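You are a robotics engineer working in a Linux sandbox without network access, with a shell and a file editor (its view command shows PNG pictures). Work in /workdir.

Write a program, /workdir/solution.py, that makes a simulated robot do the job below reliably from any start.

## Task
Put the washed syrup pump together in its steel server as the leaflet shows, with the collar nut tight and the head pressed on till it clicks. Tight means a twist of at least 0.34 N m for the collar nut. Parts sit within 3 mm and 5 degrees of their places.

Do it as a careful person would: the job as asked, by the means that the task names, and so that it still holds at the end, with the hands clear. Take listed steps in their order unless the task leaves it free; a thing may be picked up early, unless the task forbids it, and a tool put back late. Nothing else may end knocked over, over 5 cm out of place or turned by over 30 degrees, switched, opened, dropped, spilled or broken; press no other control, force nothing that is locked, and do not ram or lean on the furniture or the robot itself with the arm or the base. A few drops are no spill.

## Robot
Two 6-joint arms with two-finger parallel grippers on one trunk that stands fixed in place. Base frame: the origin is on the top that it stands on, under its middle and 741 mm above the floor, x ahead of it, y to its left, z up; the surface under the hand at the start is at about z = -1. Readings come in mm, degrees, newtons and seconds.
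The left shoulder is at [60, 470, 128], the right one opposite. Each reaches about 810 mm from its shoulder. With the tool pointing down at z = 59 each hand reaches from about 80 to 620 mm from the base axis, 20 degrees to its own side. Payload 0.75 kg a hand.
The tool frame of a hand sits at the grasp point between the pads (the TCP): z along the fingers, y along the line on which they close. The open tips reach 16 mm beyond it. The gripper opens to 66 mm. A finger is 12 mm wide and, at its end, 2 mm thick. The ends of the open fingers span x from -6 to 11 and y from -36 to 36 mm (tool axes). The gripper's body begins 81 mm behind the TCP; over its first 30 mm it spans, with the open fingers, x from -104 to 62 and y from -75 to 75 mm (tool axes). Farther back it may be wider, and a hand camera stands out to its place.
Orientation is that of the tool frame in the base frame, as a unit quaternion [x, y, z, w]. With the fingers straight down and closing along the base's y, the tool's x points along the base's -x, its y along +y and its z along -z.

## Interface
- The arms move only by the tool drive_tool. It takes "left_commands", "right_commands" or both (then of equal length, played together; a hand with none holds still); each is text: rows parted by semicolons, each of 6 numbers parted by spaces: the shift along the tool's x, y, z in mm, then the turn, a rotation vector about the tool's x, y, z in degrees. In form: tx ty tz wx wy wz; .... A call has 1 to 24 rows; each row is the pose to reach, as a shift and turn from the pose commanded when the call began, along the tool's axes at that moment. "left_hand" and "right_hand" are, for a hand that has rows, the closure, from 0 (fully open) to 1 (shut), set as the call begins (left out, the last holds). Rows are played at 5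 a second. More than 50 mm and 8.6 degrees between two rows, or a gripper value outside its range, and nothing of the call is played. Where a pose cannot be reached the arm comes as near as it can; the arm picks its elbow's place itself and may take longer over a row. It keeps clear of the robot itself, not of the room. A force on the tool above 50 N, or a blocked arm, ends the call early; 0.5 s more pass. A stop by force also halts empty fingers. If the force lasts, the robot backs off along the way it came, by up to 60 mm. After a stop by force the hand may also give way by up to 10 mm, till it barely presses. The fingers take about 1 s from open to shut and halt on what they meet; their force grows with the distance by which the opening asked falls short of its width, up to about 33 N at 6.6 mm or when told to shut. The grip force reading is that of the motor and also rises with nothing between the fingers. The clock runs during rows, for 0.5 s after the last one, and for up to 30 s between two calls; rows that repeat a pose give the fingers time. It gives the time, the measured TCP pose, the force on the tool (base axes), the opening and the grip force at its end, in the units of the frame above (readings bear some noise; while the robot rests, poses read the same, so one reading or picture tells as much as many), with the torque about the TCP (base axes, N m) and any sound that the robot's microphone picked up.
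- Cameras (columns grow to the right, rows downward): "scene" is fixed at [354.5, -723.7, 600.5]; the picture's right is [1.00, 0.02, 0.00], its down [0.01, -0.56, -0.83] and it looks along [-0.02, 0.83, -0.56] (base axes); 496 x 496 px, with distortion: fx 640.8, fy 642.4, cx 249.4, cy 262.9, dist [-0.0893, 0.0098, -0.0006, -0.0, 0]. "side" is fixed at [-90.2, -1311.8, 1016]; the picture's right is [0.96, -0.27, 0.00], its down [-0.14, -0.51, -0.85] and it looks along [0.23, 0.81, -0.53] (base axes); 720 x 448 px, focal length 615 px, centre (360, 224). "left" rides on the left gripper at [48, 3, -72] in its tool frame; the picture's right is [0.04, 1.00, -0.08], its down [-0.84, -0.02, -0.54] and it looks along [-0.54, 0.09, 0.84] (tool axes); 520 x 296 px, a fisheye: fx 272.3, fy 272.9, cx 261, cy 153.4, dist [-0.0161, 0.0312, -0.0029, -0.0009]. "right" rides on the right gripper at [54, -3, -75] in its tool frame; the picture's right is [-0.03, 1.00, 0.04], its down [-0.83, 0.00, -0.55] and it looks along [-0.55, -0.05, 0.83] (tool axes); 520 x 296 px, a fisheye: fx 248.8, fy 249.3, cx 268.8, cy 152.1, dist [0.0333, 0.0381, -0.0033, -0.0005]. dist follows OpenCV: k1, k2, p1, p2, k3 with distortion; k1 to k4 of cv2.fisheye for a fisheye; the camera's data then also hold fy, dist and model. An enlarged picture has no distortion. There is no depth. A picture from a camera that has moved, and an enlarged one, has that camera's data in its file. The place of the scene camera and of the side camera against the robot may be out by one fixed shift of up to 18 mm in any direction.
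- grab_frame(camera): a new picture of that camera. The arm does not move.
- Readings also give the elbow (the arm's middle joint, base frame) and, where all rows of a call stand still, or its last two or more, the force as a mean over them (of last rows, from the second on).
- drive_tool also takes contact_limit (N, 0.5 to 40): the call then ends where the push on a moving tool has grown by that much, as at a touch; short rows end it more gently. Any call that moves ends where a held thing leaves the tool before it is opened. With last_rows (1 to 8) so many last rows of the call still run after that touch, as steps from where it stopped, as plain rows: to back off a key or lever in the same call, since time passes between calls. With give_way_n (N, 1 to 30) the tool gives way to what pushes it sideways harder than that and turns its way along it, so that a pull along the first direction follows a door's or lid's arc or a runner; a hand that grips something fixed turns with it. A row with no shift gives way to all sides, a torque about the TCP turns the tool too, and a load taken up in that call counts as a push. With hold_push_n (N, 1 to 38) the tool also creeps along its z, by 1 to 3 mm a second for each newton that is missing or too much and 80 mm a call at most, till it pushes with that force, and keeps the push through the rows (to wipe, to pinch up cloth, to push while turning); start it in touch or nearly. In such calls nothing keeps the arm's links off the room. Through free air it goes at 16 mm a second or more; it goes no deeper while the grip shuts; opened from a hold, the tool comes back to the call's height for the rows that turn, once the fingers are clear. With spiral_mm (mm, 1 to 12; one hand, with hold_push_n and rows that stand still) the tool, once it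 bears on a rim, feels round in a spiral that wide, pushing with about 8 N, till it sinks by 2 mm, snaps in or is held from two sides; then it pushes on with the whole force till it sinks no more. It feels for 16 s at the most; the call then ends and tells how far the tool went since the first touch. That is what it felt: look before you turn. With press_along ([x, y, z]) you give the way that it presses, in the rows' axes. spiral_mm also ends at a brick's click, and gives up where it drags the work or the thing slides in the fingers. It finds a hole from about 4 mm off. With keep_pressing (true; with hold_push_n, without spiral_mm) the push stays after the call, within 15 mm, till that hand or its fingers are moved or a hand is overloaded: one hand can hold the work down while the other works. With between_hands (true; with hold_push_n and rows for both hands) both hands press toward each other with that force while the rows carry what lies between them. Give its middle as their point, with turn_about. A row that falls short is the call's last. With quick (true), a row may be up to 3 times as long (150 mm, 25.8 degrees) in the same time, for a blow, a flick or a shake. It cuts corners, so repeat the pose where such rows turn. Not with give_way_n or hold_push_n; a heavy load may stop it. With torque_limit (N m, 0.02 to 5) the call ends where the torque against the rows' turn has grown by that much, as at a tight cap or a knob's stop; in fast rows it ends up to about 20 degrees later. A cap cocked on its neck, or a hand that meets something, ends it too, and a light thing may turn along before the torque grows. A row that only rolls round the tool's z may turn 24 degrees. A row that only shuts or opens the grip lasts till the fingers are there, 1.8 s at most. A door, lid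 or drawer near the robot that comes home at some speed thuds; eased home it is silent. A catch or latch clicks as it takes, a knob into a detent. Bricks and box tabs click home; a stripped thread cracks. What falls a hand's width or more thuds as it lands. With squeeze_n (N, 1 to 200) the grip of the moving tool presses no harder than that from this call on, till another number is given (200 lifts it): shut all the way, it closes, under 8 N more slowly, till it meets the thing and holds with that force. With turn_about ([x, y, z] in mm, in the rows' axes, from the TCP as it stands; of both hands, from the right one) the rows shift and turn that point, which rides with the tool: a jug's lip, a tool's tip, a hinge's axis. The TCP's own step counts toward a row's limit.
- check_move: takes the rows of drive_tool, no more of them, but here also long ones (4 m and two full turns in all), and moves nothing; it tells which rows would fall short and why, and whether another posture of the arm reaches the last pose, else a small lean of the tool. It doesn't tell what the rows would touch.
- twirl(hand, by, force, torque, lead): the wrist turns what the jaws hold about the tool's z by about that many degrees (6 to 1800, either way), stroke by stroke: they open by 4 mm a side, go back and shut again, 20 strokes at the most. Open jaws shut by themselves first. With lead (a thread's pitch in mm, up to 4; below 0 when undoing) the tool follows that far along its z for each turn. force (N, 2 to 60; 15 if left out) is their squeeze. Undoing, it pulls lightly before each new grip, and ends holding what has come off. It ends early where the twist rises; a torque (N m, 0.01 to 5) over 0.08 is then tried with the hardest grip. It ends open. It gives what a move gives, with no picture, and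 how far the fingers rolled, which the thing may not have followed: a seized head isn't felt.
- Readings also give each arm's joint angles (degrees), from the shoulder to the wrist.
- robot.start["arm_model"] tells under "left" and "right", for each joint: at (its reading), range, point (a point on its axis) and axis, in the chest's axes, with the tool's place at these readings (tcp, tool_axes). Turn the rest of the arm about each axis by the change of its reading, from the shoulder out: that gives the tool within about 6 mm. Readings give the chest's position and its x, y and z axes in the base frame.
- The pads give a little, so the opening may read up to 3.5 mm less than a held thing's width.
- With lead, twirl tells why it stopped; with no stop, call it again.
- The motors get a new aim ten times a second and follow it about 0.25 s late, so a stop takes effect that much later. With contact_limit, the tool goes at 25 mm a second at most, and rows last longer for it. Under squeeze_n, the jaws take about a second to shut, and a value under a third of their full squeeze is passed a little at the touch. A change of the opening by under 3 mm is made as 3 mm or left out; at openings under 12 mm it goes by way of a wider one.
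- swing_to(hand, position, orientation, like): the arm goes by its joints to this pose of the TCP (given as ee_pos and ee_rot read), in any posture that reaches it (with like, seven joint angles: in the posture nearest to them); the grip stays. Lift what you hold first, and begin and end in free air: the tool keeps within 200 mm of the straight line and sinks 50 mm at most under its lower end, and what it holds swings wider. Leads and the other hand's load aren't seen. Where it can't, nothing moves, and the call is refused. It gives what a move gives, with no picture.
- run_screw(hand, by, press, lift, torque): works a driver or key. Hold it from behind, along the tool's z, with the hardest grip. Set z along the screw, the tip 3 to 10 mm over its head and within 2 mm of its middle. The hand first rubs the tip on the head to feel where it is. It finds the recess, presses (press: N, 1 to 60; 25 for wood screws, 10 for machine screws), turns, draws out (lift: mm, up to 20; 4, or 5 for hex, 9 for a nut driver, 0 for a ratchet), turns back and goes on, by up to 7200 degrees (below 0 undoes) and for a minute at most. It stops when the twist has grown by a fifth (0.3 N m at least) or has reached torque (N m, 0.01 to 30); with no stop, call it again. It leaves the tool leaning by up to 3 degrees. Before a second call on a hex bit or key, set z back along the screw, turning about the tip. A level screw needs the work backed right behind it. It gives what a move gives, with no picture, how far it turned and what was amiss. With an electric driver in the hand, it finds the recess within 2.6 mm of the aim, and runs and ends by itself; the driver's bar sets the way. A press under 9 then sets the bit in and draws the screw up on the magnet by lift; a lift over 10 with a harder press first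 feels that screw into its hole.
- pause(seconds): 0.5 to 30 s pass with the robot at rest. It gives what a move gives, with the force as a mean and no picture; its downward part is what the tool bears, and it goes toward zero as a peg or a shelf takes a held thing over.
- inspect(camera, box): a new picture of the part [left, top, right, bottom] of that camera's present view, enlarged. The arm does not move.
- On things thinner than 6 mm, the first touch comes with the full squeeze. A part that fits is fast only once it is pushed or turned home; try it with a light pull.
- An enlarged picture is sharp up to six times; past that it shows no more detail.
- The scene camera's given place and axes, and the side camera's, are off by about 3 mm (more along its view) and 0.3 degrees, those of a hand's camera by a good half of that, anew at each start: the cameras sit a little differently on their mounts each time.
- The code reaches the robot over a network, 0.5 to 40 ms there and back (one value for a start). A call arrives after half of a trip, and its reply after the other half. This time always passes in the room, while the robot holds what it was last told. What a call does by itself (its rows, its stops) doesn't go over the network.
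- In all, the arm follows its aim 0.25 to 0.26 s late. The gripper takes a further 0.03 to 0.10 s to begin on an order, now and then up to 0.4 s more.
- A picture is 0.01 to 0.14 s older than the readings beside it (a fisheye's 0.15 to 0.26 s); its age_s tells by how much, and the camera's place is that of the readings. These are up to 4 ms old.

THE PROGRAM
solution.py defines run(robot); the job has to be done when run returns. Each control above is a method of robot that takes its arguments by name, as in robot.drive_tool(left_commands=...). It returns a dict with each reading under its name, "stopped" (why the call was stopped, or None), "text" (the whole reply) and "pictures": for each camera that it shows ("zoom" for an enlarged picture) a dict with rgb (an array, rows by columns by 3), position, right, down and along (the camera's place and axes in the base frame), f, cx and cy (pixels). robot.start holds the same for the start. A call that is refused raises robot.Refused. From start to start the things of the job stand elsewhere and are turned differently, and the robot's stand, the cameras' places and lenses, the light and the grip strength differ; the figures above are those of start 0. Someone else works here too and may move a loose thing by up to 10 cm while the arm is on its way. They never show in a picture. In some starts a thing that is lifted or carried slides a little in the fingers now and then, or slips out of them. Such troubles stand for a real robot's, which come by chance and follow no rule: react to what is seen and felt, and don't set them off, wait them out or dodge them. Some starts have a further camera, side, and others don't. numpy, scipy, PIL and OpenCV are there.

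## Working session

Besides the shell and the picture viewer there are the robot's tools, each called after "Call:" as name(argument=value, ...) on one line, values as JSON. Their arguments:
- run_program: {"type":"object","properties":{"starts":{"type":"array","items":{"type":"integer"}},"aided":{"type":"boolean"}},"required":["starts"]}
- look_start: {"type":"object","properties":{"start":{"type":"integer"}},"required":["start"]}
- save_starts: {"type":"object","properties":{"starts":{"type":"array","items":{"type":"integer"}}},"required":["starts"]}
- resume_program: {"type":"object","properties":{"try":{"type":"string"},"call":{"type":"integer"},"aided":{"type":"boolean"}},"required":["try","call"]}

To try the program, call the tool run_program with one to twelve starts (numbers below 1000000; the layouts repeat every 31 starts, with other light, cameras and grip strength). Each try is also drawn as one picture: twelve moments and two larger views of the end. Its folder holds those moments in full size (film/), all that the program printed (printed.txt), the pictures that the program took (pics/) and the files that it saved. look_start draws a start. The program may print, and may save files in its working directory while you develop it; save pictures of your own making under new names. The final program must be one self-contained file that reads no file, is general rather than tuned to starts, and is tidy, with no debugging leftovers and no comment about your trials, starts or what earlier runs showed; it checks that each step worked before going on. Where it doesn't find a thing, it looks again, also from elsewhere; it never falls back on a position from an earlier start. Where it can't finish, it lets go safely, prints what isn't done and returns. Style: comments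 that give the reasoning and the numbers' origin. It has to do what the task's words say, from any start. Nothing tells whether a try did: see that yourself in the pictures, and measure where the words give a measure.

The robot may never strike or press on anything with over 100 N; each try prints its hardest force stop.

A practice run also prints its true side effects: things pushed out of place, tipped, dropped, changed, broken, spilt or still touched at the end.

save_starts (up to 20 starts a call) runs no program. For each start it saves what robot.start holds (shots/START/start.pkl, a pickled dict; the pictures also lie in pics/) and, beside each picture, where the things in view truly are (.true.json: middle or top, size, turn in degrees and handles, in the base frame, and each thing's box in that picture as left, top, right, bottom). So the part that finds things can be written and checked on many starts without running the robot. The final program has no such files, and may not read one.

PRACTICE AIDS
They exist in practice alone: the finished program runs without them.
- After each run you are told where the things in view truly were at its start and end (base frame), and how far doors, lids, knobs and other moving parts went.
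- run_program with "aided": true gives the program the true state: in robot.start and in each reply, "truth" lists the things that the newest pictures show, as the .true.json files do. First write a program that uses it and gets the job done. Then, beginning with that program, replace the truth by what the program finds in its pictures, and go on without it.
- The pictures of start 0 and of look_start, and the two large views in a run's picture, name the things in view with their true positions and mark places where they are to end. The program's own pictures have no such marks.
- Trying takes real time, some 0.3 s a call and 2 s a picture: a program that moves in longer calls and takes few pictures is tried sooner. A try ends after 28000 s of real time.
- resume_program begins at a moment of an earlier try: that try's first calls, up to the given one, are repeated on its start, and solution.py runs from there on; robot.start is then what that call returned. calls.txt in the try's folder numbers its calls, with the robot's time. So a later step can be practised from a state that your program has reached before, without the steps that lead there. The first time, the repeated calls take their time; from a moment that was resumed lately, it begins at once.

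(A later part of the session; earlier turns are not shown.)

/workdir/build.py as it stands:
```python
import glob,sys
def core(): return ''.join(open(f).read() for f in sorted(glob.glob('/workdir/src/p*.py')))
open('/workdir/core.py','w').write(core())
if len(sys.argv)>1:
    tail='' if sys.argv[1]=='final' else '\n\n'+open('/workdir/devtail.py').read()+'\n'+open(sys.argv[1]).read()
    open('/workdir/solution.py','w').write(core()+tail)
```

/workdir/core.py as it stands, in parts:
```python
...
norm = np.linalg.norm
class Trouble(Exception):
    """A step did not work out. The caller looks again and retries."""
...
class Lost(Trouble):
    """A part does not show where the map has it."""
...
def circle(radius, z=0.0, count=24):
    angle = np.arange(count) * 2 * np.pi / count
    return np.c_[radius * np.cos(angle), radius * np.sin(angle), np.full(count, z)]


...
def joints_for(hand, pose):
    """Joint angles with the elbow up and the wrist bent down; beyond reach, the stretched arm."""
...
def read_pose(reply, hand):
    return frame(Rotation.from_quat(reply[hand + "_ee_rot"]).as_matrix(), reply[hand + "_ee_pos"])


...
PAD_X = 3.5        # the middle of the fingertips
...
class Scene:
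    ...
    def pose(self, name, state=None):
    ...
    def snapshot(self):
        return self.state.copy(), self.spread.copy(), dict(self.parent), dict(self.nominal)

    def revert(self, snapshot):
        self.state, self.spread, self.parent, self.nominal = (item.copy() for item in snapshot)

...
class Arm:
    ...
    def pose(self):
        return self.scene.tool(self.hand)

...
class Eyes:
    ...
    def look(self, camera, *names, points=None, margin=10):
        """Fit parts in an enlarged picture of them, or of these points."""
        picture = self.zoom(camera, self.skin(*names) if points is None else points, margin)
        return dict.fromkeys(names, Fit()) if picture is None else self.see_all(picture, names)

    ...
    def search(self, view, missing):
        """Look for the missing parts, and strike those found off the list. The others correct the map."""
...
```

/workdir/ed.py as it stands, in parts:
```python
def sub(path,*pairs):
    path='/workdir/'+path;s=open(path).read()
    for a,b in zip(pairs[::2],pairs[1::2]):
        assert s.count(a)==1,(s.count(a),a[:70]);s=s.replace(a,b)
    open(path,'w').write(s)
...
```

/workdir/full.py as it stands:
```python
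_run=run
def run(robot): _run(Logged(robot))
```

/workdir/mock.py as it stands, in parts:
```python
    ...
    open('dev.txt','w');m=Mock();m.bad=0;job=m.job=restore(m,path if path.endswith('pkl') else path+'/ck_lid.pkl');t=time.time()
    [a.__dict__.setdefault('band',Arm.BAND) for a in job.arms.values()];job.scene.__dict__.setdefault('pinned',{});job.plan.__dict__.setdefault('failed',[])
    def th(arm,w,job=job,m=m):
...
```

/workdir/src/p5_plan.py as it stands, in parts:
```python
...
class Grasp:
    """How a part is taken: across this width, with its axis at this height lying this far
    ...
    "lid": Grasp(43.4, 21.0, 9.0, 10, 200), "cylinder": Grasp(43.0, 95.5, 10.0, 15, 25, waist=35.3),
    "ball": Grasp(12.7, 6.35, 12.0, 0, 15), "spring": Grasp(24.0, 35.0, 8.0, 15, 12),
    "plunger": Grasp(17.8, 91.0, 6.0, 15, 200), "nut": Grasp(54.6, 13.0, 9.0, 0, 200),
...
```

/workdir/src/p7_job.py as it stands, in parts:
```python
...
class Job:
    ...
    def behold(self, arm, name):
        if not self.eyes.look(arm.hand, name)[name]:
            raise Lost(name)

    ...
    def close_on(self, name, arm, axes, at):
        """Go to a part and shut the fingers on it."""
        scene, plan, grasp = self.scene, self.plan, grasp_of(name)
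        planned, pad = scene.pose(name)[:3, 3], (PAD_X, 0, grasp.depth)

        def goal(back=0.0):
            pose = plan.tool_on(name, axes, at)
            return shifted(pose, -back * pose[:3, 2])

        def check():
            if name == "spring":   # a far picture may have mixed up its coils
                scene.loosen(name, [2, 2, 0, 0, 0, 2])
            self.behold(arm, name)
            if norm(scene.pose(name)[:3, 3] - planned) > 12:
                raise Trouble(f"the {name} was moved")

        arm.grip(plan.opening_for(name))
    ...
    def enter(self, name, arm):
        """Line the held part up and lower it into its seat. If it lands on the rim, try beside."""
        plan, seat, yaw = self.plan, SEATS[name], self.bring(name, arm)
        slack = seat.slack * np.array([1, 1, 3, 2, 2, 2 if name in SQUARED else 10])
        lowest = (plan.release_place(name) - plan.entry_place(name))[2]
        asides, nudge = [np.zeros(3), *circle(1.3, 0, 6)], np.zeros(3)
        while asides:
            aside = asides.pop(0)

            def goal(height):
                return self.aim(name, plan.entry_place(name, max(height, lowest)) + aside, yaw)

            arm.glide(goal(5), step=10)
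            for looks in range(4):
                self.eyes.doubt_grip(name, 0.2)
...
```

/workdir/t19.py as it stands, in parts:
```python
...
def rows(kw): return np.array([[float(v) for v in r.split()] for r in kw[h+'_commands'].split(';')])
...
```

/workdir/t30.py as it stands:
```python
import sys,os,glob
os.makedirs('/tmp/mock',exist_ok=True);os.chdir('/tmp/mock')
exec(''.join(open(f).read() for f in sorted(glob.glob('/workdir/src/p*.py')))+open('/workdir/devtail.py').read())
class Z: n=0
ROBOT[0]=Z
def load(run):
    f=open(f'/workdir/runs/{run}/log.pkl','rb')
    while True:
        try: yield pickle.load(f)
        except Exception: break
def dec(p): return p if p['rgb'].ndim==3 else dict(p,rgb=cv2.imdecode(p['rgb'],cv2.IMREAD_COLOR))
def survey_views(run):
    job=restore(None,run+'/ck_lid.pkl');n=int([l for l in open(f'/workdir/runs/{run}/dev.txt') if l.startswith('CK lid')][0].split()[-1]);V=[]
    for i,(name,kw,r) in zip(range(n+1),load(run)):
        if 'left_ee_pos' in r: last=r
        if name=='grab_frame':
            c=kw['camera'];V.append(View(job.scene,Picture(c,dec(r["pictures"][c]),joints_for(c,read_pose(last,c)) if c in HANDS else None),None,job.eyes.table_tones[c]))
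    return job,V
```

```bash
cd /workdir && cat t41.py; awk '/CK spring/,/CK plunger/' runs/044_start174/dev.txt | grep -v confirm | cut -c1-150 | head -24; awk '/CK lid/,/CK cyl/' runs/044_start160/dev.txt | cut -c1-150 | sed -n '1,28p;72,92p'
```

```text
exec(open('/workdir/t30.py').read())
run,a,b,k=sys.argv[1],int(sys.argv[2]),int(sys.argv[3]),sys.argv[4]
for i,(n,kw,r) in enumerate(load(run)):
    if a<=i<=b and 'refused' not in r:
        y={NAME.get(t['name']):t for t in r.get('truth',[])}
        g=f"{y[k]['yaw']:.0f}@{np.round(y[k]['centre'],0).astype(int).tolist()}t{y[k]['tilt']:.0f}" if k in y else '-'
        if n=='drive_tool':
            h='left' if 'left_commands' in kw else 'right'
            print(i,r['t'],len(kw[h+'_commands'].split(';')),r[h+'_ee_pos'],'o',r[h+'_opening'],g,(r['stopped'] or '')[:16],r.get('heard') or '')
        else: print(i,n,g)
CK spring call 277
#277 direct spring ('left', -33, 26, 0) 
  #285 l spr:71/219/1.4
  #287 l spr:73/224/0.8
  #294 l spr:68/220/0.7
#294 take spring left open 24.1 lean/twist [ 25.9 -62.4] mid [ 1.81 -0.04  6.69] 
#294 fetch spring  
  #298 l cyl:79/62/0.8 spr:70/220/0.3
  #299 l cyl:61/147/1.4 plu:61/135/1.5 ser:92/36/1.8
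  #300 l cyl:81/161/2.1 lid:71/55/3.4 ser:98/56/2.7 spr:70/220/0.1
#300 check_mouth spring off [-15.93 -45.48  17.41] tilt 0.5 lean 25.9 mid [ 1.72 -0.02  6.99] 
  #304 l rin:80/110/0.9 cyl:88/104/0.9 spr:65/220/0.2
#304 check_mouth spring off [-0.95  0.27  3.85] tilt 0.1 lean 26.0 mid [ 1.7  -0.02  6.99] 
  #309 l cyl:87/104/0.6 rin:76/102/0.8 spr:67/220/0.1
#309 check_mouth spring off [0.19 0.1  1.6 ] tilt 0.8 lean 26.0 mid [ 1.69 -0.02  7.01] 
#312 press firm True miss [-0.22 -2.8   4.17 -0.68 -0.37 -0.17] F [2.3, -3.1, 11.7] 
  #314 l rin:82/108/0.5 cyl:93/105/1.0 spr:65/220/0.4
#314 check_mouth spring off [ 0.77 -0.79  6.97] tilt 0.8 lean 26.6 mid [ 1.65 -0.01  6.84] 
  #318 l cyl:97/108/0.4 rin:84/106/0.6 spr:68/220/0.2
#318 check_mouth spring off [ 1.3  -0.15  3.73] tilt 0.9 lean 26.5 mid [ 1.66 -0.    6.84] 
#344 press firm True miss [ 0.28 -0.83  2.45 -0.65 -0.51 -0.01] F [-0.8, -1.5, 12.7] 
  #346 l rin:81/107/0.8 cyl:90/98/0.6 spr:64/219/3.5
#346 check_mouth spring off [ 5.15 -3.47  8.99] tilt 6.8 lean 20.2 mid [ 0.98 -0.01  5.48] 
  #355 l cyl:94/119/0.8 rin:88/60/0.2 lid:67/49/1.2 spr:62/221/0.6
CK lid call 51
#51 server_shift None 
#51 drag_server  
#51 direct lid ('right', -251, 10, 0) 
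  #56 r lid:94/275/2.7
  #58 r lid:88/266/4.7
  #60 r lid:87/258/2.4
#60 take raised Trouble('the lid was moved')
#60 fetch raised Trouble('the lid was moved')
TROUBLE None the lid was moved
#64 server_shift None cpu9
#64 drag_server  cpu9
#64 direct lid ('right', 20, 5, 0) 
  #70 r lid:92/272/3.1
  #72 r lid:86/261/2.8
  #74 r lid:86/256/1.9
  #84 r lid:87/245/0.6
#84 take lid right open 42.1 lean/twist [ 4.5 66.7] mid [3.48 0.05 8.3 ] 
#84 fetch lid  cpu17
  #87 r lid:84/244/4.8 rin:38/120/2.4!
  #88 r lid:79/230/0.8 ser:76/131/3.6 hea:77/105/3.3 rin:95/62/3.8
  #89 r lid:84/223/0.7 ser:90/181/4.4 hea:82/103/0.7
  #93 r lid:79/230/1.0 plu:79/117/3.7 rin:87/107/1.3
#93 check_mouth lid off [ 0.19 -0.32  5.28] tilt 0.3 lean 4.4 mid [3.71 0.02 9.07] 
  #98 r lid:78/230/0.7 plu:79/117/4.4 rin:87/109/0.9
#98 check_mouth lid off [-0.   -0.38  4.32] tilt 0.1 lean 4.3 mid [ 3.71 -0.    9.13] 
#100 press firm True miss [ 1.43  2.08  3.84  0.33 -0.5  -0.32] F [-0.4, -1.0, 10.5] 
  #102 r lid:75/229/2.5 plu:77/122/4.5 rin:93/116/0.9
  #223 r lid:83/246/1.0 rin:83/72/2.0
  #224 r lid:77/230/1.0 ser:77/124/2.2 hea:80/64/0.8
  #225 r lid:81/229/0.6 ser:93/159/3.7 hea:78/65/1.0
  #229 r lid:77/231/1.3 plu:81/111/3.8 rin:95/61/0.7
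#229 check_mouth lid off [ 0.88 -0.19  5.27] tilt 0.1 lean 7.3 mid [ 4.5  -0.09  7.44] 
  #232 r lid:75/231/0.7 plu:80/113/4.7 rin:87/62/1.4
#232 check_mouth lid off [0.2  0.26 3.64] tilt 0.3 lean 7.3 mid [ 4.52 -0.11  7.42] 
#234 press firm False miss [ 0.   -1.96 -1.01 -0.42  0.06 -0.14] F [0.6, -2.7, 1.4] 
  #235 r lid:74/231/1.3 plu:77/120/4.4 rin:87/69/0.6
#235 check_mouth lid off [-0.74 -2.35 -5.5 ] tilt 1.2 lean 7.5 mid [ 4.7  -0.12  6.9 ] 
#235 enter lid  
#237 press firm True miss [ 0.75 -2.18  4.19 -0.87 -0.37 -0.86] F [-2.0, -4.2, 16.3] 
#241 seat lid  
  #242 r lid:63/242/2.1 plu:76/212/2.8 nut:95/110/0.2 ser:100/59/1.5
  #243 r lid:70/259/2.5 plu:89/142/3.0 nut:97/111/0.6 ser:92/86/1.5
#243 measure lid True z 91.2 off [-0.16  0.69] tilt 1.6 yaw -0.2 
#243 check_seat lid z 90.7 off [0. 0.] tilt 0.0 yaw 0.0 seated True TRUE [([243.0, -391.0, 95.0], -1.0, 0, [80.0, 110.0])] 
CK cylinder call 243
```

```bash
cd /workdir && cat > t57.py <<'EOF'
"""RUN a b: pos, force, joints per call"""
exec(open('/workdir/t30.py').read())
run,a,b=sys.argv[1],int(sys.argv[2]),int(sys.argv[3])
for i,(n,kw,r) in zip(range(b+1),load(run)):
    if a<=i and n=='drive_tool' and 'refused' not in r:
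        h='left' if 'left_commands' in kw else 'right';rows=kw[h+'_commands'].split(';');d=np.array(rows[-1].split(),float)
        print(i,len(rows),(read_pose(r,h)[:3,:3]@d[:3]).round(1),r[h+'_ee_pos'],'F',r[h+'_force'],joints_for(h,read_pose(r,h))[[1,2,4]].round(1),(r['stopped'] or '')[:16])
EOF
python3 t57.py 044_start174 300 348; awk '/CK lid/,/CK cyl/' runs/044_start164/dev.txt | cut -c1-120 | sed -n '4,22p'
```

```text
301 7 [ 47.8   8.6 -15.8] [404.1, -56.0, 180.4] F [-6.4, 8.9, -3.6] [43.2 36.2 75.6] 
302 4 [-3.2  0.9 10. ] [404.5, -56.5, 166.9] F [7.0, -10.3, 2.1] [43.  39.1 73.2] 
303 4 [ 0.2 -0.4 -4.8] [404.6, -56.4, 162.7] F [7.2, -10.3, 2.6] [42.4 41.1 71.5] 
305 4 [ 0.3 -0.4 -3.3] [404.6, -57.7, 160.0] F [6.8, -9.3, 1.6] [42.3 41.8 70.5] 
306 4 [-0.2  0.2  4.1] [404.1, -57.6, 164.3] F [7.7, -9.6, 2.3] [41.7 42.2 70.2] 
307 4 [ 1.2  1.  -5.7] [405.4, -57.1, 163.4] F [5.7, -8.3, 2.3] [41.7 42.4 70. ] 
308 4 [-0.2  0.3 -0.8] [405.0, -56.8, 160.4] F [5.4, -9.1, 1.8] [41.7 42.9 69.7] 
310 5 [  1.8  -2.3 -24.5] [404.3, -59.1, 158.7] F [-6.7, 9.8, -0.7] [43.  40.7 71.3] 
311 2 [-0.7  1.  -3.5] [404.7, -60.1, 158.5] F [2.0, -3.2, 10.9] [43.  40.8 70.8] 
312 2 [ 0.   0.2 -1. ] [404.9, -60.0, 158.2] F [2.3, -3.1, 11.7] [42.5 41.9 69.9] 
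313 4 [ 1.8 -1.7 13.4] [405.0, -60.0, 165.8] F [-5.5, 9.9, -3.3] [44.1 37.4 73.7] 
315 4 [ 1.6 -2.5 -1.5] [406.5, -61.0, 164.3] F [-6.0, 8.2, -2.2] [44.4 37.1 73.5] 
316 4 [ -2.8   3.7 -11.3] [404.2, -57.4, 151.7] F [-5.5, 8.5, -3.5] [44.4 39.  73.3] 
317 4 [ 1.8 -2.7 11.8] [406.0, -60.2, 162.6] F [-2.6, 2.6, -1.5] [44.4 37.4 73.6] 
319 5 [-4.5  0.3 17. ] [406.7, -60.9, 158.2] F [6.6, -10.4, 2.5] [42.2 42.7 68.6] 
320 2 [ 0.6 -0.9 -3.5] [407.1, -62.0, 158.2] F [6.4, -8.0, 3.6] [42.4 42.4 68.5] 
321 2 [ 0.4 -0.2 -3.2] [407.5, -62.8, 158.3] F [5.3, -8.9, 3.8] [42.1 43.1 67.5] 
322 2 [ 0.1  0.2 -3.1] [406.2, -61.6, 158.2] F [-1.1, 2.5, -0.7] [42.1 42.9 68.3] 
323 2 [ 0.1  0.7 -3.5] [406.9, -62.8, 158.2] F [5.8, -7.5, 6.1] [42.3 42.7 68. ] 
324 2 [ 0.5  0.2 -2. ] [406.9, -62.8, 158.1] F [0.6, -1.5, 4.1] [42.1 43.1 67.6] 
325 2 [-0.   0.8 -2.9] [406.9, -62.7, 158.1] F [5.5, -7.0, 7.9] [41.9 43.6 67.2] 
326 2 [ 0.5  0.2 -1.1] [406.3, -61.0, 157.9] F [-2.4, 4.5, -0.2] [42.  43.2 68.1] 
327 2 [-0.1  0.6 -3.5] [406.5, -61.3, 157.9] F [1.8, -3.6, 7.6] [42.  43.3 68. ] 
328 2 [ 0.3 -0.1 -1.2] [406.5, -61.4, 157.9] F [2.2, -5.6, 9.8] [42.  43.2 68. ] 
329 2 [ 0.3 -0.3 -1. ] [406.8, -61.9, 158.1] F [2.5, -4.9, 9.2] [41.7 43.8 67.3] 
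330 2 [ 0.2  0.  -1. ] [405.3, -59.9, 158.1] F [-5.6, 7.0, -1.7] [41.8 43.4 68.4] 
331 2 [ 0.1  0.2 -3.5] [405.4, -59.9, 158.1] F [-4.4, 6.3, 2.3] [41.8 43.3 68.5] 
332 2 [ 0.2  0.1 -3.5] [407.1, -62.3, 158.0] F [1.3, -3.3, 10.5] [42.  43.4 67.5] 
333 2 [-0.   0.4 -1. ] [407.2, -62.4, 158.0] F [1.0, -3.4, 9.8] [41.9 43.5 67.3] 
334 2 [-0.1  0.4 -1. ] [407.2, -62.4, 158.0] F [1.8, -4.6, 10.8] [41.9 43.5 67.3] 
335 2 [-0.   0.3 -1. ] [407.2, -62.2, 158.0] F [0.2, -0.7, 9.1] [41.9 43.4 67.5] 
336 2 [-0.2  0.6 -1. ] [406.4, -60.7, 157.3] F [-3.0, 4.7, 6.9] [41.9 43.5 67.9] 
337 2 [-0.2  0.4 -1.6] [406.4, -60.6, 157.3] F [0.6, -2.8, 11.7] [41.8 43.6 67.9] 
338 2 [ 0.1 -0.3 -1. ] [405.5, -59.8, 156.7] F [-5.0, 4.6, 7.2] [41.8 43.6 68.3] 
339 2 [-0.1  0.1 -1.4] [405.5, -59.8, 156.7] F [0.8, -3.0, 10.4] [41.8 43.6 68.3] 
340 2 [ 0.5 -0.7 -1. ] [405.5, -59.8, 156.7] F [-5.0, 5.9, 7.0] [41.8 43.6 68.3] 
341 2 [-0.1  0.2 -1.5] [405.5, -59.8, 156.7] F [-2.7, 3.5, 8.6] [41.8 43.6 68.3] 
342 2 [ 0.2 -0.  -1. ] [405.6, -60.0, 156.6] F [-7.6, 8.4, 8.5] [42.2 43.  68.8] 
343 2 [-0.4  0.6 -1. ] [405.9, -60.3, 156.4] F [0.2, -1.1, 12.8] [42.2 43.  68.6] 
344 2 [ 0.2 -0.2 -1. ] [406.1, -60.6, 156.1] F [-0.8, -1.5, 12.7] [42.2 43.1 68.4] 
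345 4 [-4.9 -4.2 31.3] [403.0, -61.2, 165.8] F [-5.1, 8.7, -3.1] [42.7 40.2 71.3] 
347 4 [-1.9  7.3 -3.9] [401.0, -56.0, 161.0] F [-5.1, 7.9, -2.3] [51.  23.6 85.9] 
348 4 [ 1.6 -2.4 -0.6] [402.2, -57.8, 160.7] F [-4.2, 6.6, -1.7] [53.1 19.6 87.8] 
#56 direct lid ('right', 77, 26, 0) 
  #62 r lid:2/251/0.7!
#62 take raised Lost('the lid is not where it was')
#62 fetch raised Lost('the lid is not where it was')
TROUBLE None the lid is not where it was
  #68 confirm right lid 1  score 0.55 err 365 share 0.17 n 254 sur 2.2 False
  #70 confirm scene lid 1  score 0.64 err 394 share 0.29 n 278 sur 0.8 False
  #71 confirm scene lid 1  score 0.63 err 241 share 0.29 n 278 sur 1.5 False
  #72 confirm scene lid 1  score 0.61 err 652 share 0.24 n 279 sur 0.7 False
  #73 confirm scene lid 1  score 0.59 err 219 share 0.26 n 279 sur 1.4 False
  #81 confirm scene lid 1  score 0.78 err 2 share 0.85 n 279 sur 0.5 True
#81 find lid True 
#81 server_shift None cpu10
#81 drag_server  cpu10
#81 direct lid ('right', 41, 32, 0) 
  #88 r lid:82/259/4.0 plu:90/216/3.4
  #90 r lid:83/252/1.1 plu:82/193/1.6
  #96 r lid:79/229/0.6 plu:82/135/1.4
#96 take lid right open 40.4 lean/twist [ 34.  -42.8] mid [ 5.35 -0.05  9.53] 
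```

```bash
cd /workdir && cat > t58.py <<'EOF'
"""tries per part and believed offset once in"""
import glob,re,sys,numpy as np,collections
T=collections.defaultdict(list);O=collections.defaultdict(list)
for f in sorted(sum([glob.glob(f'/workdir/runs/{a}*/dev.txt') for a in sys.argv[1:]],[])):
    n=0;off=None
    for l in open(f):
        if l.startswith('CK') or ' fetch ' in l: n=0
        if ' press firm' in l: n+=1
        m=re.search(r'check_mouth (.*) off \[(.*?)\]',l)
        if m: off=np.array(m[2].split(),float)
        m=re.match(r'#\d+ enter (\w+)',l)
        if m and m[1]=='raised': T['raised'].append(f.split('/')[-2]+l.split('raised')[1].strip()[:45]);n=0
        elif m: T[m[1]].append(n);O[m[1]].append(np.hypot(*off[:2]));n=0
for k in T:
    if k=='raised': print(*T[k],sep='\n')
    else: print(k,np.bincount(T[k]),np.percentile(O[k],[50,75,90,100]).round(1))
EOF
python3 t58.py 037 038 039 04
```

```text
lid [ 0 30  4  1] [0.8 1.3 2.1 3.2]
cylinder [ 0 33  1] [0.7 1.1 1.6 2.1]
inlet [34] [0.7 0.9 1.2 1.4]
spring [ 0 32  1] [0.8 1.1 1.6 2. ]
plunger [ 0 32  1] [0.9 1.2 1.2 2.6]
nut [ 0 32] [0.8 1.  1.3 1.7]
ring [ 0 31  0  0  1] [0.5 0.9 1.3 1.4]
outlet [32] [0.5 0.6 0.7 1. ]
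head [ 0 31] [0.5 0.9 1.6 2. ]
037_start66Bump('the left hand met something')
041_start99Bump('stopped in row 5 (right hand): the held
042_start101Bump('dropped')
042_start101Bump('dropped')
042_start101Trouble('the ring has shifted')
042_start105Bump('dropped')
042_start105Trouble('the inlet ball has shifted')
042_start105Bump('dropped')
042_start65Bump('dropped')
042_start65Bump('dropped')
042_start72Bump('dropped')
042_start72Trouble('the inlet ball has shifted')
042_start72Bump('dropped')
043_start138Bump('stopped in row 3 (left hand): the held 
044_start157Lost('the server is not where it was')
044_start160Trouble('the lid does not go in')
044_start163Bump('stopped in row 6 (left hand): the held 
044_start164Trouble('the lid does not go in')
044_start174Bump('the left hand met something')
```

```bash
cd /workdir && cat > /tmp/p.py <<'EOF'
import sys; sys.path.insert(0,'/workdir')
from ed import *
sub('src/p5_plan.py','Grasp(24.0, 35.0, 8.0, 15, 12)','Grasp(24.0, 35.0, 8.0, 15, 20)')
sub('src/p7_job.py',
'''        asides, nudge = [np.zeros(3), *circle(1.3, 0, 6)], np.zeros(3)
''','''        beside = 2.4 if name == "lid" else 1.3   # the lid is lined up without its mouth in sight
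        asides, nudge = [np.zeros(3), *circle(beside, 0, 6)], np.zeros(3)
''',
'''        planned, pad = scene.pose(name)[:3, 3], (PAD_X, 0, grasp.depth)
''','''        planned, pad, before = scene.pose(name)[:3, 3], (PAD_X, 0, grasp.depth), scene.snapshot()
''',
'''            self.behold(arm, name)
            if norm(scene.pose(name)[:3, 3] - planned) > 12:
                raise Trouble(f"the {name} was moved")
''','''            if not self.eyes.look(arm.hand, name)[name] or norm(scene.pose(name)[:3, 3] - planned) > 12:
                scene.revert(before)   # or its move would count as an error of the arm
                raise Lost(name)
''')
EOF
python3 /tmp/p.py; grep -h "was moved" runs/0[34]*/printed.txt | sort | uniq -c; grep -l "was moved" runs/0[34]*/printed.txt
```

```text
      1 #60 None TROUBLE the lid was moved
runs/044_start160/printed.txt
```

```bash
cd /workdir && python3 build.py full.py && sed -i "s/job.plan.__dict__.setdefault('failed',\[\])/job.plan.__dict__.setdefault('failed',[]);job.eyes.doubtful=[]/" mock.py && python3 mock.py 044_start157; nproc; free -g | head -2
```

```text
DONE calls 493 cpu 44 z 88.0 off [0. 0.] tilt 0.0 yaw -0.0
044_start157 bad 0 t 44 relays [] ['right [ 32. 120. -60.]']
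2
               total        used        free      shared  buff/cache   available
Mem:               3           0           3           0           0           3
```

Call:
run_program(starts=[156,157,189,190,193,195,196,197,198], aided=true)

```text
start 156: the program ran to its end; ended at 1117 s after 833 calls; force stops 0; side effects: none; picture: runs/045_start156/film.png
truly, at the start (base frame, mm): syrup server middle [380.0, 27.0, 40.0], turned -94.0 degrees; server lid middle [262.0, 212.0, 7.0], turned 71.0 degrees; pump cylinder middle [151.0, 67.0, 41.0], turned 124.0 degrees; valve ball middle [467.0, 64.0, -2.0], turned 101.0 degrees; pump spring middle [485.0, 14.0, 13.0], turned -146.0 degrees; pump plunger middle [356.0, -70.0, 42.0], turned -155.0 degrees; portion ring middle [394.0, -159.0, -1.0], turned -157.0 degrees; valve ball middle [532.0, -165.0, -2.0], turned -71.0 degrees; collar nut middle [434.0, 180.0, 3.0], turned 147.0 degrees; pump head middle [265.0, -170.0, 6.0], turned 53.0 degrees; ball rest middle [261.0, -4.0, -4.0], turned -88.0 degrees; letter tile middle [247.0, 334.0, -1.0], turned -39.0 degrees; letter tile middle [333.0, 357.0, -1.0], turned -85.0 degrees; letter tile middle [231.0, 399.0, -1.0], turned 18.0 degrees; scrap tray middle [239.0, -375.0, 4.0], turned -122.0 degrees; leaflet middle [638.0, 121.0, 136.0], turned -82.0 degrees
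truly, at the end (base frame, mm): syrup server middle [368.0, 48.0, 40.0], turned -96.0 degrees; server lid middle [369.0, 47.0, 95.0], turned 84.0 degrees; pump cylinder middle [369.0, 47.0, 70.0], turned 145.0 degrees; valve ball middle [369.0, 48.0, 166.0], turned -171.0 degrees; pump spring middle [369.0, 46.0, 53.0], turned 166.0 degrees; pump plunger middle [369.0, 48.0, 125.0], turned -151.0 degrees; portion ring middle [369.0, 48.0, 129.0], turned -140.0 degrees; valve ball middle [369.0, 47.0, 32.0], turned 49.0 degrees; collar nut middle [369.0, 47.0, 111.0], turned -74.0 degrees; pump head middle [392.0, 45.0, 176.0], turned 84.0 degrees; letter tile middle [250.0, 502.0, -1.0], turned -105.0 degrees; letter tile middle [330.0, 505.0, -1.0], turned -84.0 degrees; letter tile middle [305.0, 442.0, -1.0], turned -87.0 degrees; letter tile middle [407.0, 531.0, -1.0], turned -59.0 degrees; letter tile middle [373.0, 432.0, -1.0], turned 39.0 degrees; letter tile middle [231.0, 399.0, -1.0], turned 18.0 degrees
#483 None TROUBLE the nut is not where it was
DONE calls 828 cpu 144 z 88.1 off [-0.89 -1.69] tilt 1.2 yaw 0.1

start 157: the program ran to its end; ended at 1024 s after 727 calls; force stops 0; side effects: none; picture: runs/045_start157/film.png
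truly, at the start (base frame, mm): syrup server middle [459.0, -240.0, 42.0], turned 91.0 degrees; server lid middle [345.0, -117.0, 10.0], turned 26.0 degrees; pump cylinder middle [221.0, -71.0, 43.0], turned -74.0 degrees; valve ball middle [210.0, -313.0, 1.0], turned 83.0 degrees; pump spring middle [425.0, 123.0, 16.0], turned -12.0 degrees; pump plunger middle [196.0, -175.0, 44.0], turned 166.0 degrees; portion ring middle [358.0, -388.0, 2.0], turned 130.0 degrees; valve ball middle [161.0, -253.0, 1.0], turned -53.0 degrees; collar nut middle [470.0, -59.0, 6.0], turned -171.0 degrees; pump head middle [259.0, -288.0, 9.0], turned -30.0 degrees; letter tile middle [229.0, 133.0, 3.0], turned -33.0 degrees; letter tile middle [313.0, 166.0, 3.0], turned -34.0 degrees; ball rest middle [245.0, -185.0, -1.0], turned 93.0 degrees; letter tile middle [364.0, 241.0, 3.0], turned -25.0 degrees; letter tile middle [265.0, 256.0, 3.0], turned -87.0 degrees; letter tile middle [151.0, 242.0, 3.0], turned -9.0 degrees
truly, at the end (base frame, mm): syrup server middle [459.0, -240.0, 42.0], turned 91.0 degrees; server lid middle [459.0, -240.0, 95.0], turned 1.0 degrees; pump cylinder middle [458.0, -241.0, 70.0], turned -154.0 degrees; valve ball middle [458.0, -241.0, 34.0], turned 50.0 degrees; pump spring middle [459.0, -242.0, 54.0], turned -43.0 degrees; pump plunger middle [459.0, -240.0, 123.0], turned 87.0 degrees; portion ring middle [460.0, -241.0, 128.0], turned 98.0 degrees; valve ball middle [460.0, -240.0, 164.0], turned -132.0 degrees; collar nut middle [459.0, -240.0, 111.0], turned -94.0 degrees; pump head middle [437.0, -240.0, 173.0], turned -89.0 degrees; scrap tray middle [235.0, -549.0, 7.0], turned -103.0 degrees; letter board middle [366.0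, 566.0, 4.0], turned -32.0 degrees; leaflet middle [565.0, -633.0, 131.0], turned -73.0 degrees; letter tile middle [388.0, 369.0, 3.0], turned -121.0 degrees; letter tile middle [319.0, 325.0, 3.0], turned -53.0 degrees; letter tile middle [179.0, 304.0, 3.0], turned -117.0 degrees
DONE calls 722 cpu 98 z 88.8 off [1.59 0.03] tilt 0.1 yaw -0.0

start 189: the program ran to its end; ended at 290 s after 199 calls; force stops 0; side effects: none; picture: runs/045_start189/film.png
truly, at the start (base frame, mm): syrup server middle [407.0, -51.0, 44.0], turned -80.0 degrees; server lid middle [373.0, 96.0, 10.0], turned -76.0 degrees; pump cylinder middle [353.0, -237.0, 45.0], turned -154.0 degrees; valve ball middle [539.0, -107.0, 1.0], turned 84.0 degrees; pump spring middle [445.0, 238.0, 16.0], turned 17.0 degrees; pump plunger middle [235.0, -153.0, 46.0], turned 123.0 degrees; portion ring middle [422.0, -210.0, 1.0], turned -88.0 degrees; valve ball middle [290.0, -244.0, 1.0], turned 97.0 degrees; collar nut middle [175.0, -18.0, 6.0], turned 17.0 degrees; pump head middle [115.0, -205.0, 9.0], turned -51.0 degrees; ball rest middle [290.0, -85.0, -2.0], turned 110.0 degrees; scrap tray middle [302.0, -449.0, 6.0], turned -112.0 degrees; letter tile middle [322.0, 276.0, 2.0], turned -111.0 degrees; letter tile middle [210.0, 273.0, 2.0], turned -109.0 degrees; letter tile middle [424.0, 310.0, 2.0], turned 53.0 degrees; letter tile middle [373.0, 364.0, 2.0], turned -109.0 degrees
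truly, at the end (base frame, mm): syrup server middle [407.0, -51.0, 44.0], turned -80.0 degrees; server lid middle [261.0, 72.0, 10.0], turned -98.0 degrees; pump cylinder middle [353.0, -237.0, 45.0], turned -154.0 degrees; valve ball middle [539.0, -107.0, 1.0], turned 84.0 degrees; pump spring middle [445.0, 238.0, 16.0], turned 17.0 degrees; pump plunger middle [235.0, -153.0, 46.0], turned 123.0 degrees; portion ring middle [422.0, -210.0, 1.0], turned -88.0 degrees; valve ball middle [290.0, -244.0, 1.0], turned 97.0 degrees; collar nut middle [175.0, -18.0, 6.0], turned 17.0 degrees; pump head middle [115.0, -205.0, 9.0], turned -51.0 degrees; scrap tray middle [302.0, -449.0, 6.0], turned -112.0 degrees; letter board middle [383.0, 674.0, 3.0], turned -103.0 degrees; letter tile middle [295.0, 424.0, 2.0], turned -77.0 degrees; letter tile middle [410.0, 421.0, 2.0], turned -66.0 degrees; letter tile middle [209.0, 368.0, 2.0], turned -20.0 degrees; letter tile middle [373.0, 364.0, 2.0], turned -109.0 degrees
#91 lid TROUBLE the left hand met something
#97 lid TROUBLE stopped in row 6 (left hand): the arm was blocked; the commanded pose is now the measured 
#103 lid TROUBLE stopped in row 9 (left hand): the arm was blocked; the commanded pose is now the measured 
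#130 lid TROUBLE the left hand met something
#137 lid TROUBLE stopped in row 8 (left hand): the arm was blocked; the commanded pose is now the measured 
#143 lid TROUBLE stopped in row 11 (left hand): the arm was blocked; the commanded pose is now the measured
#171 lid TROUBLE the left hand met something
Not done: lid, cylinder, inlet ball, spring, plunger, nut, ring, outlet ball, head (stopped in row 8 (left hand): the arm was blocked; the commanded pose is now the measured one).

start 190: the program ran to its end; ended at 920 s after 657 calls; force stops 0; side effects: none; picture: runs/045_start190/film.png
truly, at the start (base frame, mm): syrup server middle [466.0, 325.0, 46.0], turned -102.0 degrees; server lid middle [310.0, 309.0, 13.0], turned -94.0 degrees; pump cylinder middle [370.0, 46.0, 47.0], turned -44.0 degrees; valve ball middle [437.0, 95.0, 5.0], turned 127.0 degrees; pump spring middle [391.0, 212.0, 20.0], turned 90.0 degrees; pump plunger middle [249.0, -18.0, 48.0], turned 64.0 degrees; portion ring middle [202.0, 167.0, 6.0], turned -61.0 degrees; valve ball middle [440.0, -12.0, 5.0], turned -160.0 degrees; collar nut middle [441.0, -79.0, 10.0], turned 29.0 degrees; pump head middle [294.0, 169.0, 13.0], turned 49.0 degrees; letter tile middle [337.0, 422.0, 5.0], turned -55.0 degrees; ball rest middle [277.0, 70.0, 3.0], turned -122.0 degrees; letter tile middle [342.0, 503.0, 5.0], turned -104.0 degrees; letter tile middle [453.0, 506.0, 5.0], turned 22.0 degrees; letter tile middle [254.0, 520.0, 5.0], turned -1.0 degrees; letter tile middle [547.0, 491.0, 5.0], turned -49.0 degrees
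truly, at the end (base frame, mm): syrup server middle [466.0, 327.0, 46.0], turned -127.0 degrees; server lid middle [466.0, 327.0, 101.0], turned -127.0 degrees; pump cylinder middle [467.0, 327.0, 75.0], turned -38.0 degrees; valve ball middle [466.0, 327.0, 170.0], turned 145.0 degrees; pump spring middle [466.0, 326.0, 59.0], turned 39.0 degrees; pump plunger middle [466.0, 327.0, 129.0], turned 88.0 degrees; portion ring middle [467.0, 327.0, 134.0], turned -45.0 degrees; valve ball middle [467.0, 327.0, 38.0], turned -70.0 degrees; collar nut middle [466.0, 327.0, 117.0], turned 20.0 degrees; pump head middle [485.0, 313.0, 179.0], turned 53.0 degrees; letter tile middle [250.0, 612.0, 5.0], turned -70.0 degrees; letter tile middle [254.0, 520.0, 5.0], turned -1.0 degrees; letter tile middle [342.0, 503.0, 5.0], turned -104.0 degrees; letter tile middle [415.0, 609.0, 5.0], turned -48.0 degrees; letter tile middle [208.0, 447.0, 5.0], turned -146.0 degrees; letter tile middle [337.0, 422.0, 5.0], turned -55.0 degrees
DONE calls 652 cpu 99 z 87.7 off [ 0.14 -0.41] tilt 0.3 yaw -0.5

start 193: the program ran to its end; ended at 1370 s after 1034 calls; force stops 0; side effects: none; picture: runs/045_start193/film.png
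truly, at the start (base frame, mm): syrup server middle [455.0, -27.0, 40.0], turned 98.0 degrees; server lid middle [509.0, 223.0, 6.0], turned 3.0 degrees; pump cylinder middle [242.0, 12.0, 41.0], turned 86.0 degrees; valve ball middle [150.0, -122.0, -3.0], turned -43.0 degrees; pump spring middle [361.0, 166.0, 13.0], turned 149.0 degrees; pump plunger middle [319.0, -352.0, 42.0], turned 157.0 degrees; portion ring middle [469.0, -343.0, -2.0], turned 4.0 degrees; valve ball middle [430.0, -160.0, -3.0], turned -134.0 degrees; collar nut middle [307.0, -79.0, 2.0], turned -79.0 degrees; pump head middle [342.0, -182.0, 6.0], turned 161.0 degrees; letter tile middle [309.0, 217.0, -2.0], turned -87.0 degrees; ball rest middle [221.0, -77.0, -5.0], turned -112.0 degrees; letter tile middle [170.0, 265.0, -2.0], turned -130.0 degrees; letter tile middle [377.0, 336.0, -2.0], turned 4.0 degrees; letter tile middle [265.0, 339.0, -2.0], turned -108.0 degrees; letter tile middle [484.0, 327.0, -2.0], turned -76.0 degrees
truly, at the end (base frame, mm): syrup server middle [467.0, -14.0, 40.0], turned -31.0 degrees; server lid middle [467.0, -14.0, 96.0], turned -121.0 degrees; pump cylinder middle [466.0, -14.0, 70.0], turned -60.0 degrees; valve ball middle [466.0, -14.0, 31.0], turned -135.0 degrees; pump spring middle [466.0, -15.0, 53.0], turned 10.0 degrees; pump plunger middle [466.0, -14.0, 126.0], turned 59.0 degrees; portion ring middle [466.0, -14.0, 131.0], turned 141.0 degrees; valve ball middle [466.0, -14.0, 169.0], turned -138.0 degrees; collar nut middle [467.0, -14.0, 113.0], turned -96.0 degrees; pump head middle [479.0, 6.0, 178.0], turned 148.0 degrees; letter board middle [344.0, 641.0, 0.0], turned -97.0 degrees; scrap tray middle [263.0, -469.0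, 2.0], turned -116.0 degrees; leaflet middle [519.0, -603.0, 133.0], turned -91.0 degrees; letter tile middle [272.0, 411.0, -2.0], turned -120.0 degrees; letter tile middle [352.0, 406.0, -2.0], turned -71.0 degrees; letter tile middle [265.0, 339.0, -2.0], turned -108.0 degrees
#435 nut TROUBLE the server is not where it was
DONE calls 1029 cpu 114 z 87.9 off [1.34 0.31] tilt 0.5 yaw -0.5

start 195: the program ran to its end; ended at 1018 s after 735 calls; force stops 0; side effects: none; picture: runs/045_start195/film.png
truly, at the start (base frame, mm): syrup server middle [404.0, -166.0, 41.0], turned 116.0 degrees; server lid middle [348.0, 72.0, 8.0], turned 87.0 degrees; pump cylinder middle [388.0, -61.0, 42.0], turned 29.0 degrees; valve ball middle [494.0, 17.0, 0.0], turned 125.0 degrees; pump spring middle [296.0, -32.0, 15.0], turned -83.0 degrees; pump plunger middle [475.0, 164.0, 43.0], turned 90.0 degrees; portion ring middle [155.0, -242.0, 1.0], turned -99.0 degrees; valve ball middle [164.0, 121.0, 0.0], turned 164.0 degrees; collar nut middle [109.0, -46.0, 5.0], turned 113.0 degrees; pump head middle [286.0, -286.0, 8.0], turned -104.0 degrees; ball rest middle [235.0, -33.0, -2.0], turned -76.0 degrees; letter tile middle [348.0, 238.0, 1.0], turned -137.0 degrees; letter tile middle [248.0, 249.0, 1.0], turned -65.0 degrees; scrap tray middle [216.0, -396.0, 4.0], turned -84.0 degrees; letter tile middle [394.0, 329.0, 1.0], turned -27.0 degrees; leaflet middle [516.0, -579.0, 117.0], turned -108.0 degrees
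truly, at the end (base frame, mm): syrup server middle [404.0, -166.0, 41.0], turned 116.0 degrees; server lid middle [403.0, -166.0, 95.0], turned 26.0 degrees; pump cylinder middle [403.0, -166.0, 70.0], turned -29.0 degrees; valve ball middle [403.0, -166.0, 164.0], turned 140.0 degrees; pump spring middle [404.0, -165.0, 54.0], turned 3.0 degrees; pump plunger middle [403.0, -166.0, 124.0], turned 45.0 degrees; portion ring middle [402.0, -166.0, 128.0], turned -123.0 degrees; valve ball middle [403.0, -166.0, 33.0], turned 120.0 degrees; collar nut middle [403.0, -166.0, 111.0], turned 36.0 degrees; pump head middle [382.0, -176.0, 174.0], turned -64.0 degrees; leaflet middle [516.0, -579.0, 117.0], turned -108.0 degrees; letter board middle [395.0, 645.0, 2.0], turned -94.0 degrees; letter tile middle [213.0, 445.0, 1.0], turned -41.0 degrees; letter tile middle [393.0, 442.0, 1.0], turned -102.0 degrees; letter tile middle [322.0, 395.0, 1.0], turned -77.0 degrees; scrap tray middle [216.0, -396.0, 4.0], turned -84.0 degrees
#213 None TROUBLE the spring is not where it was
DONE calls 730 cpu 122 z 89.2 off [0.04 0.5 ] tilt 1.2 yaw -0.3

start 196: the program ran to its end; ended at 576 s after 432 calls; force stops 0; side effects: none; picture: runs/045_start196/film.png
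truly, at the start (base frame, mm): syrup server middle [389.0, -122.0, 48.0], turned 111.0 degrees; server lid middle [299.0, 75.0, 14.0], turned 7.0 degrees; pump cylinder middle [463.0, -6.0, 49.0], turned -97.0 degrees; valve ball middle [504.0, -53.0, 6.0], turned -90.0 degrees; pump spring middle [518.0, 106.0, 21.0], turned -102.0 degrees; pump plunger middle [235.0, -181.0, 50.0], turned 107.0 degrees; portion ring middle [454.0, -345.0, 6.0], turned -2.0 degrees; valve ball middle [494.0, 71.0, 6.0], turned -45.0 degrees; collar nut middle [423.0, -241.0, 11.0], turned -9.0 degrees; pump head middle [249.0, -286.0, 14.0], turned -12.0 degrees; letter tile middle [348.0, 227.0, 6.0], turned -52.0 degrees; ball rest middle [268.0, -87.0, 3.0], turned -83.0 degrees; letter tile middle [278.0, 259.0, 6.0], turned -108.0 degrees; scrap tray middle [298.0, -407.0, 10.0], turned -143.0 degrees; leaflet middle [666.0, 22.0, 125.0], turned -85.0 degrees; letter tile middle [375.0, 348.0, 6.0], turned -4.0 degrees
truly, at the end (base frame, mm): syrup server middle [389.0, -122.0, 48.0], turned 111.0 degrees; server lid middle [390.0, -121.0, 104.0], turned 21.0 degrees; pump cylinder middle [390.0, -122.0, 78.0], turned -82.0 degrees; valve ball middle [504.0, -53.0, 6.0], turned -90.0 degrees; pump spring middle [389.0, -123.0, 62.0], turned -127.0 degrees; pump plunger middle [295.0, -79.0, 11.0], turned -132.0 degrees; portion ring middle [454.0, -345.0, 6.0], turned -2.0 degrees; collar nut middle [423.0, -241.0, 11.0], turned -9.0 degrees; pump head middle [249.0, -286.0, 14.0], turned -12.0 degrees; letter board middle [292.0, 645.0, 8.0], turned -73.0 degrees; scrap tray middle [298.0, -407.0, 10.0], turned -143.0 degrees; leaflet middle [539.0, -573.0, 125.0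], turned -80.0 degrees; letter tile middle [344.0, 418.0, 6.0], turned -62.0 degrees; letter tile middle [181.0, 406.0, 6.0], turned -77.0 degrees; letter tile middle [429.0, 447.0, 6.0], turned -112.0 degrees; letter tile middle [285.0, 348.0, 6.0], turned -39.0 degrees
#69 lid TROUBLE stopped in row 6 (right hand): the held thing left the tool; the commanded pose is now the
#220 cylinder TROUBLE stopped in row 2 (right hand): the held thing left the tool; the commanded pose is now the
#344 plunger TROUBLE stopped in row 5 (right hand): the held thing left the tool; the commanded pose is now the
Not done: plunger, nut, ring, outlet ball, head (no hand can bring the plunger to the server).

start 197: the program ran to its end; ended at 1210 s after 851 calls; force stops 0; side effects: none; picture: runs/045_start197/film.png
truly, at the start (base frame, mm): syrup server middle [412.0, -96.0, 40.0], turned 109.0 degrees; server lid middle [447.0, 228.0, 7.0], turned -130.0 degrees; pump cylinder middle [241.0, 163.0, 41.0], turned -5.0 degrees; valve ball middle [487.0, -256.0, -2.0], turned 138.0 degrees; pump spring middle [411.0, 17.0, 13.0], turned -85.0 degrees; pump plunger middle [521.0, -51.0, 42.0], turned 18.0 degrees; portion ring middle [499.0, -171.0, -2.0], turned 171.0 degrees; valve ball middle [444.0, -212.0, -2.0], turned -156.0 degrees; collar nut middle [388.0, -217.0, 3.0], turned 180.0 degrees; pump head middle [228.0, -196.0, 6.0], turned 139.0 degrees; ball rest middle [281.0, -44.0, -5.0], turned -82.0 degrees; scrap tray middle [296.0, -395.0, 2.0], turned -57.0 degrees; letter tile middle [289.0, 291.0, -1.0], turned -103.0 degrees; letter tile middle [217.0, 293.0, -1.0], turned -76.0 degrees; letter tile middle [376.0, 340.0, -1.0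], turned 23.0 degrees; letter tile middle [290.0, 375.0, -1.0], turned -97.0 degrees
truly, at the end (base frame, mm): syrup server middle [412.0, -96.0, 40.0], turned 109.0 degrees; server lid middle [412.0, -95.0, 96.0], turned -71.0 degrees; pump cylinder middle [412.0, -96.0, 70.0], turned -28.0 degrees; valve ball middle [412.0, -96.0, 32.0], turned 61.0 degrees; pump spring middle [412.0, -96.0, 54.0], turned -49.0 degrees; pump plunger middle [412.0, -96.0, 126.0], turned 6.0 degrees; portion ring middle [412.0, -96.0, 130.0], turned 122.0 degrees; valve ball middle [412.0, -96.0, 168.0], turned 169.0 degrees; collar nut middle [412.0, -95.0, 113.0], turned -94.0 degrees; pump head middle [435.0, -88.0, 177.0], turned 109.0 degrees; letter board middle [323.0, 665.0, 0.0], turned -85.0 degrees; letter tile middle [326.0, 440.0, -1.0], turned -32.0 degrees; letter tile middle [198.0, 452.0, -1.0], turned -80.0 degrees; letter tile middle [403.0, 484.0, -1.0], turned -79.0 degrees; scrap tray middle [296.0, -395.0, 2.0], turned -57.0 degrees; leaflet middle [564.0, -550.0, 123.0], turned -88.0 degrees
#97 None TROUBLE the lid is not where it was
DONE calls 846 cpu 114 z 88.5 off [0.95 1.06] tilt 0.1 yaw 0.0

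start 198: the program ran to its end; ended at 891 s after 655 calls; force stops 0; side effects: none; picture: runs/045_start198/film.png
truly, at the start (base frame, mm): syrup server middle [388.0, -160.0, 49.0], turned -4.0 degrees; server lid middle [421.0, 48.0, 15.0], turned -175.0 degrees; pump cylinder middle [523.0, -95.0, 50.0], turned 153.0 degrees; valve ball middle [447.0, -50.0, 6.0], turned 109.0 degrees; pump spring middle [293.0, 60.0, 21.0], turned -145.0 degrees; pump plunger middle [462.0, -469.0, 51.0], turned -23.0 degrees; portion ring middle [427.0, -334.0, 7.0], turned -178.0 degrees; valve ball middle [239.0, 80.0, 6.0], turned 177.0 degrees; collar nut middle [355.0, -281.0, 11.0], turned -108.0 degrees; pump head middle [253.0, -262.0, 15.0], turned -135.0 degrees; letter tile middle [357.0, 186.0, 7.0], turned -55.0 degrees; ball rest middle [279.0, -163.0, 4.0], turned -85.0 degrees; letter tile middle [205.0, 194.0, 7.0], turned -114.0 degrees; letter tile middle [302.0, 241.0, 7.0], turned -54.0 degrees; letter tile middle [194.0, 267.0, 7.0], turned 53.0 degrees; letter tile middle [403.0, 283.0, 7.0], turned 17.0 degrees
truly, at the end (base frame, mm): syrup server middle [388.0, -160.0, 49.0], turned -4.0 degrees; server lid middle [388.0, -159.0, 105.0], turned 177.0 degrees; pump cylinder middle [388.0, -160.0, 79.0], turned 153.0 degrees; pump spring middle [389.0, -160.0, 62.0], turned -175.0 degrees; pump plunger middle [388.0, -160.0, 135.0], turned 26.0 degrees; portion ring middle [388.0, -160.0, 139.0], turned -153.0 degrees; valve ball middle [388.0, -160.0, 40.0], turned 144.0 degrees; collar nut middle [388.0, -159.0, 121.0], turned 135.0 degrees; pump head middle [364.0, -158.0, 186.0], turned -93.0 degrees; scrap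 tray middle [335.0, -530.0, 11.0], turned -94.0 degrees; letter board middle [341.0, 589.0, 8.0], turned -101.0 degrees; letter tile middle [175.0, 381.0, 7.0], turned -107.0 degrees; letter tile middle [482.0, 387.0, 7.0], turned -33.0 degrees; leaflet middle [643.0, -629.0, 139.0], turned -83.0 degrees; letter tile middle [403.0, 283.0, 7.0], turned 17.0 degrees; letter tile middle [194.0, 267.0, 7.0], turned 53.0 degrees
DONE calls 650 cpu 101 z 88.1 off [ 0.62 -1.19] tilt 0.4 yaw 0.0
```

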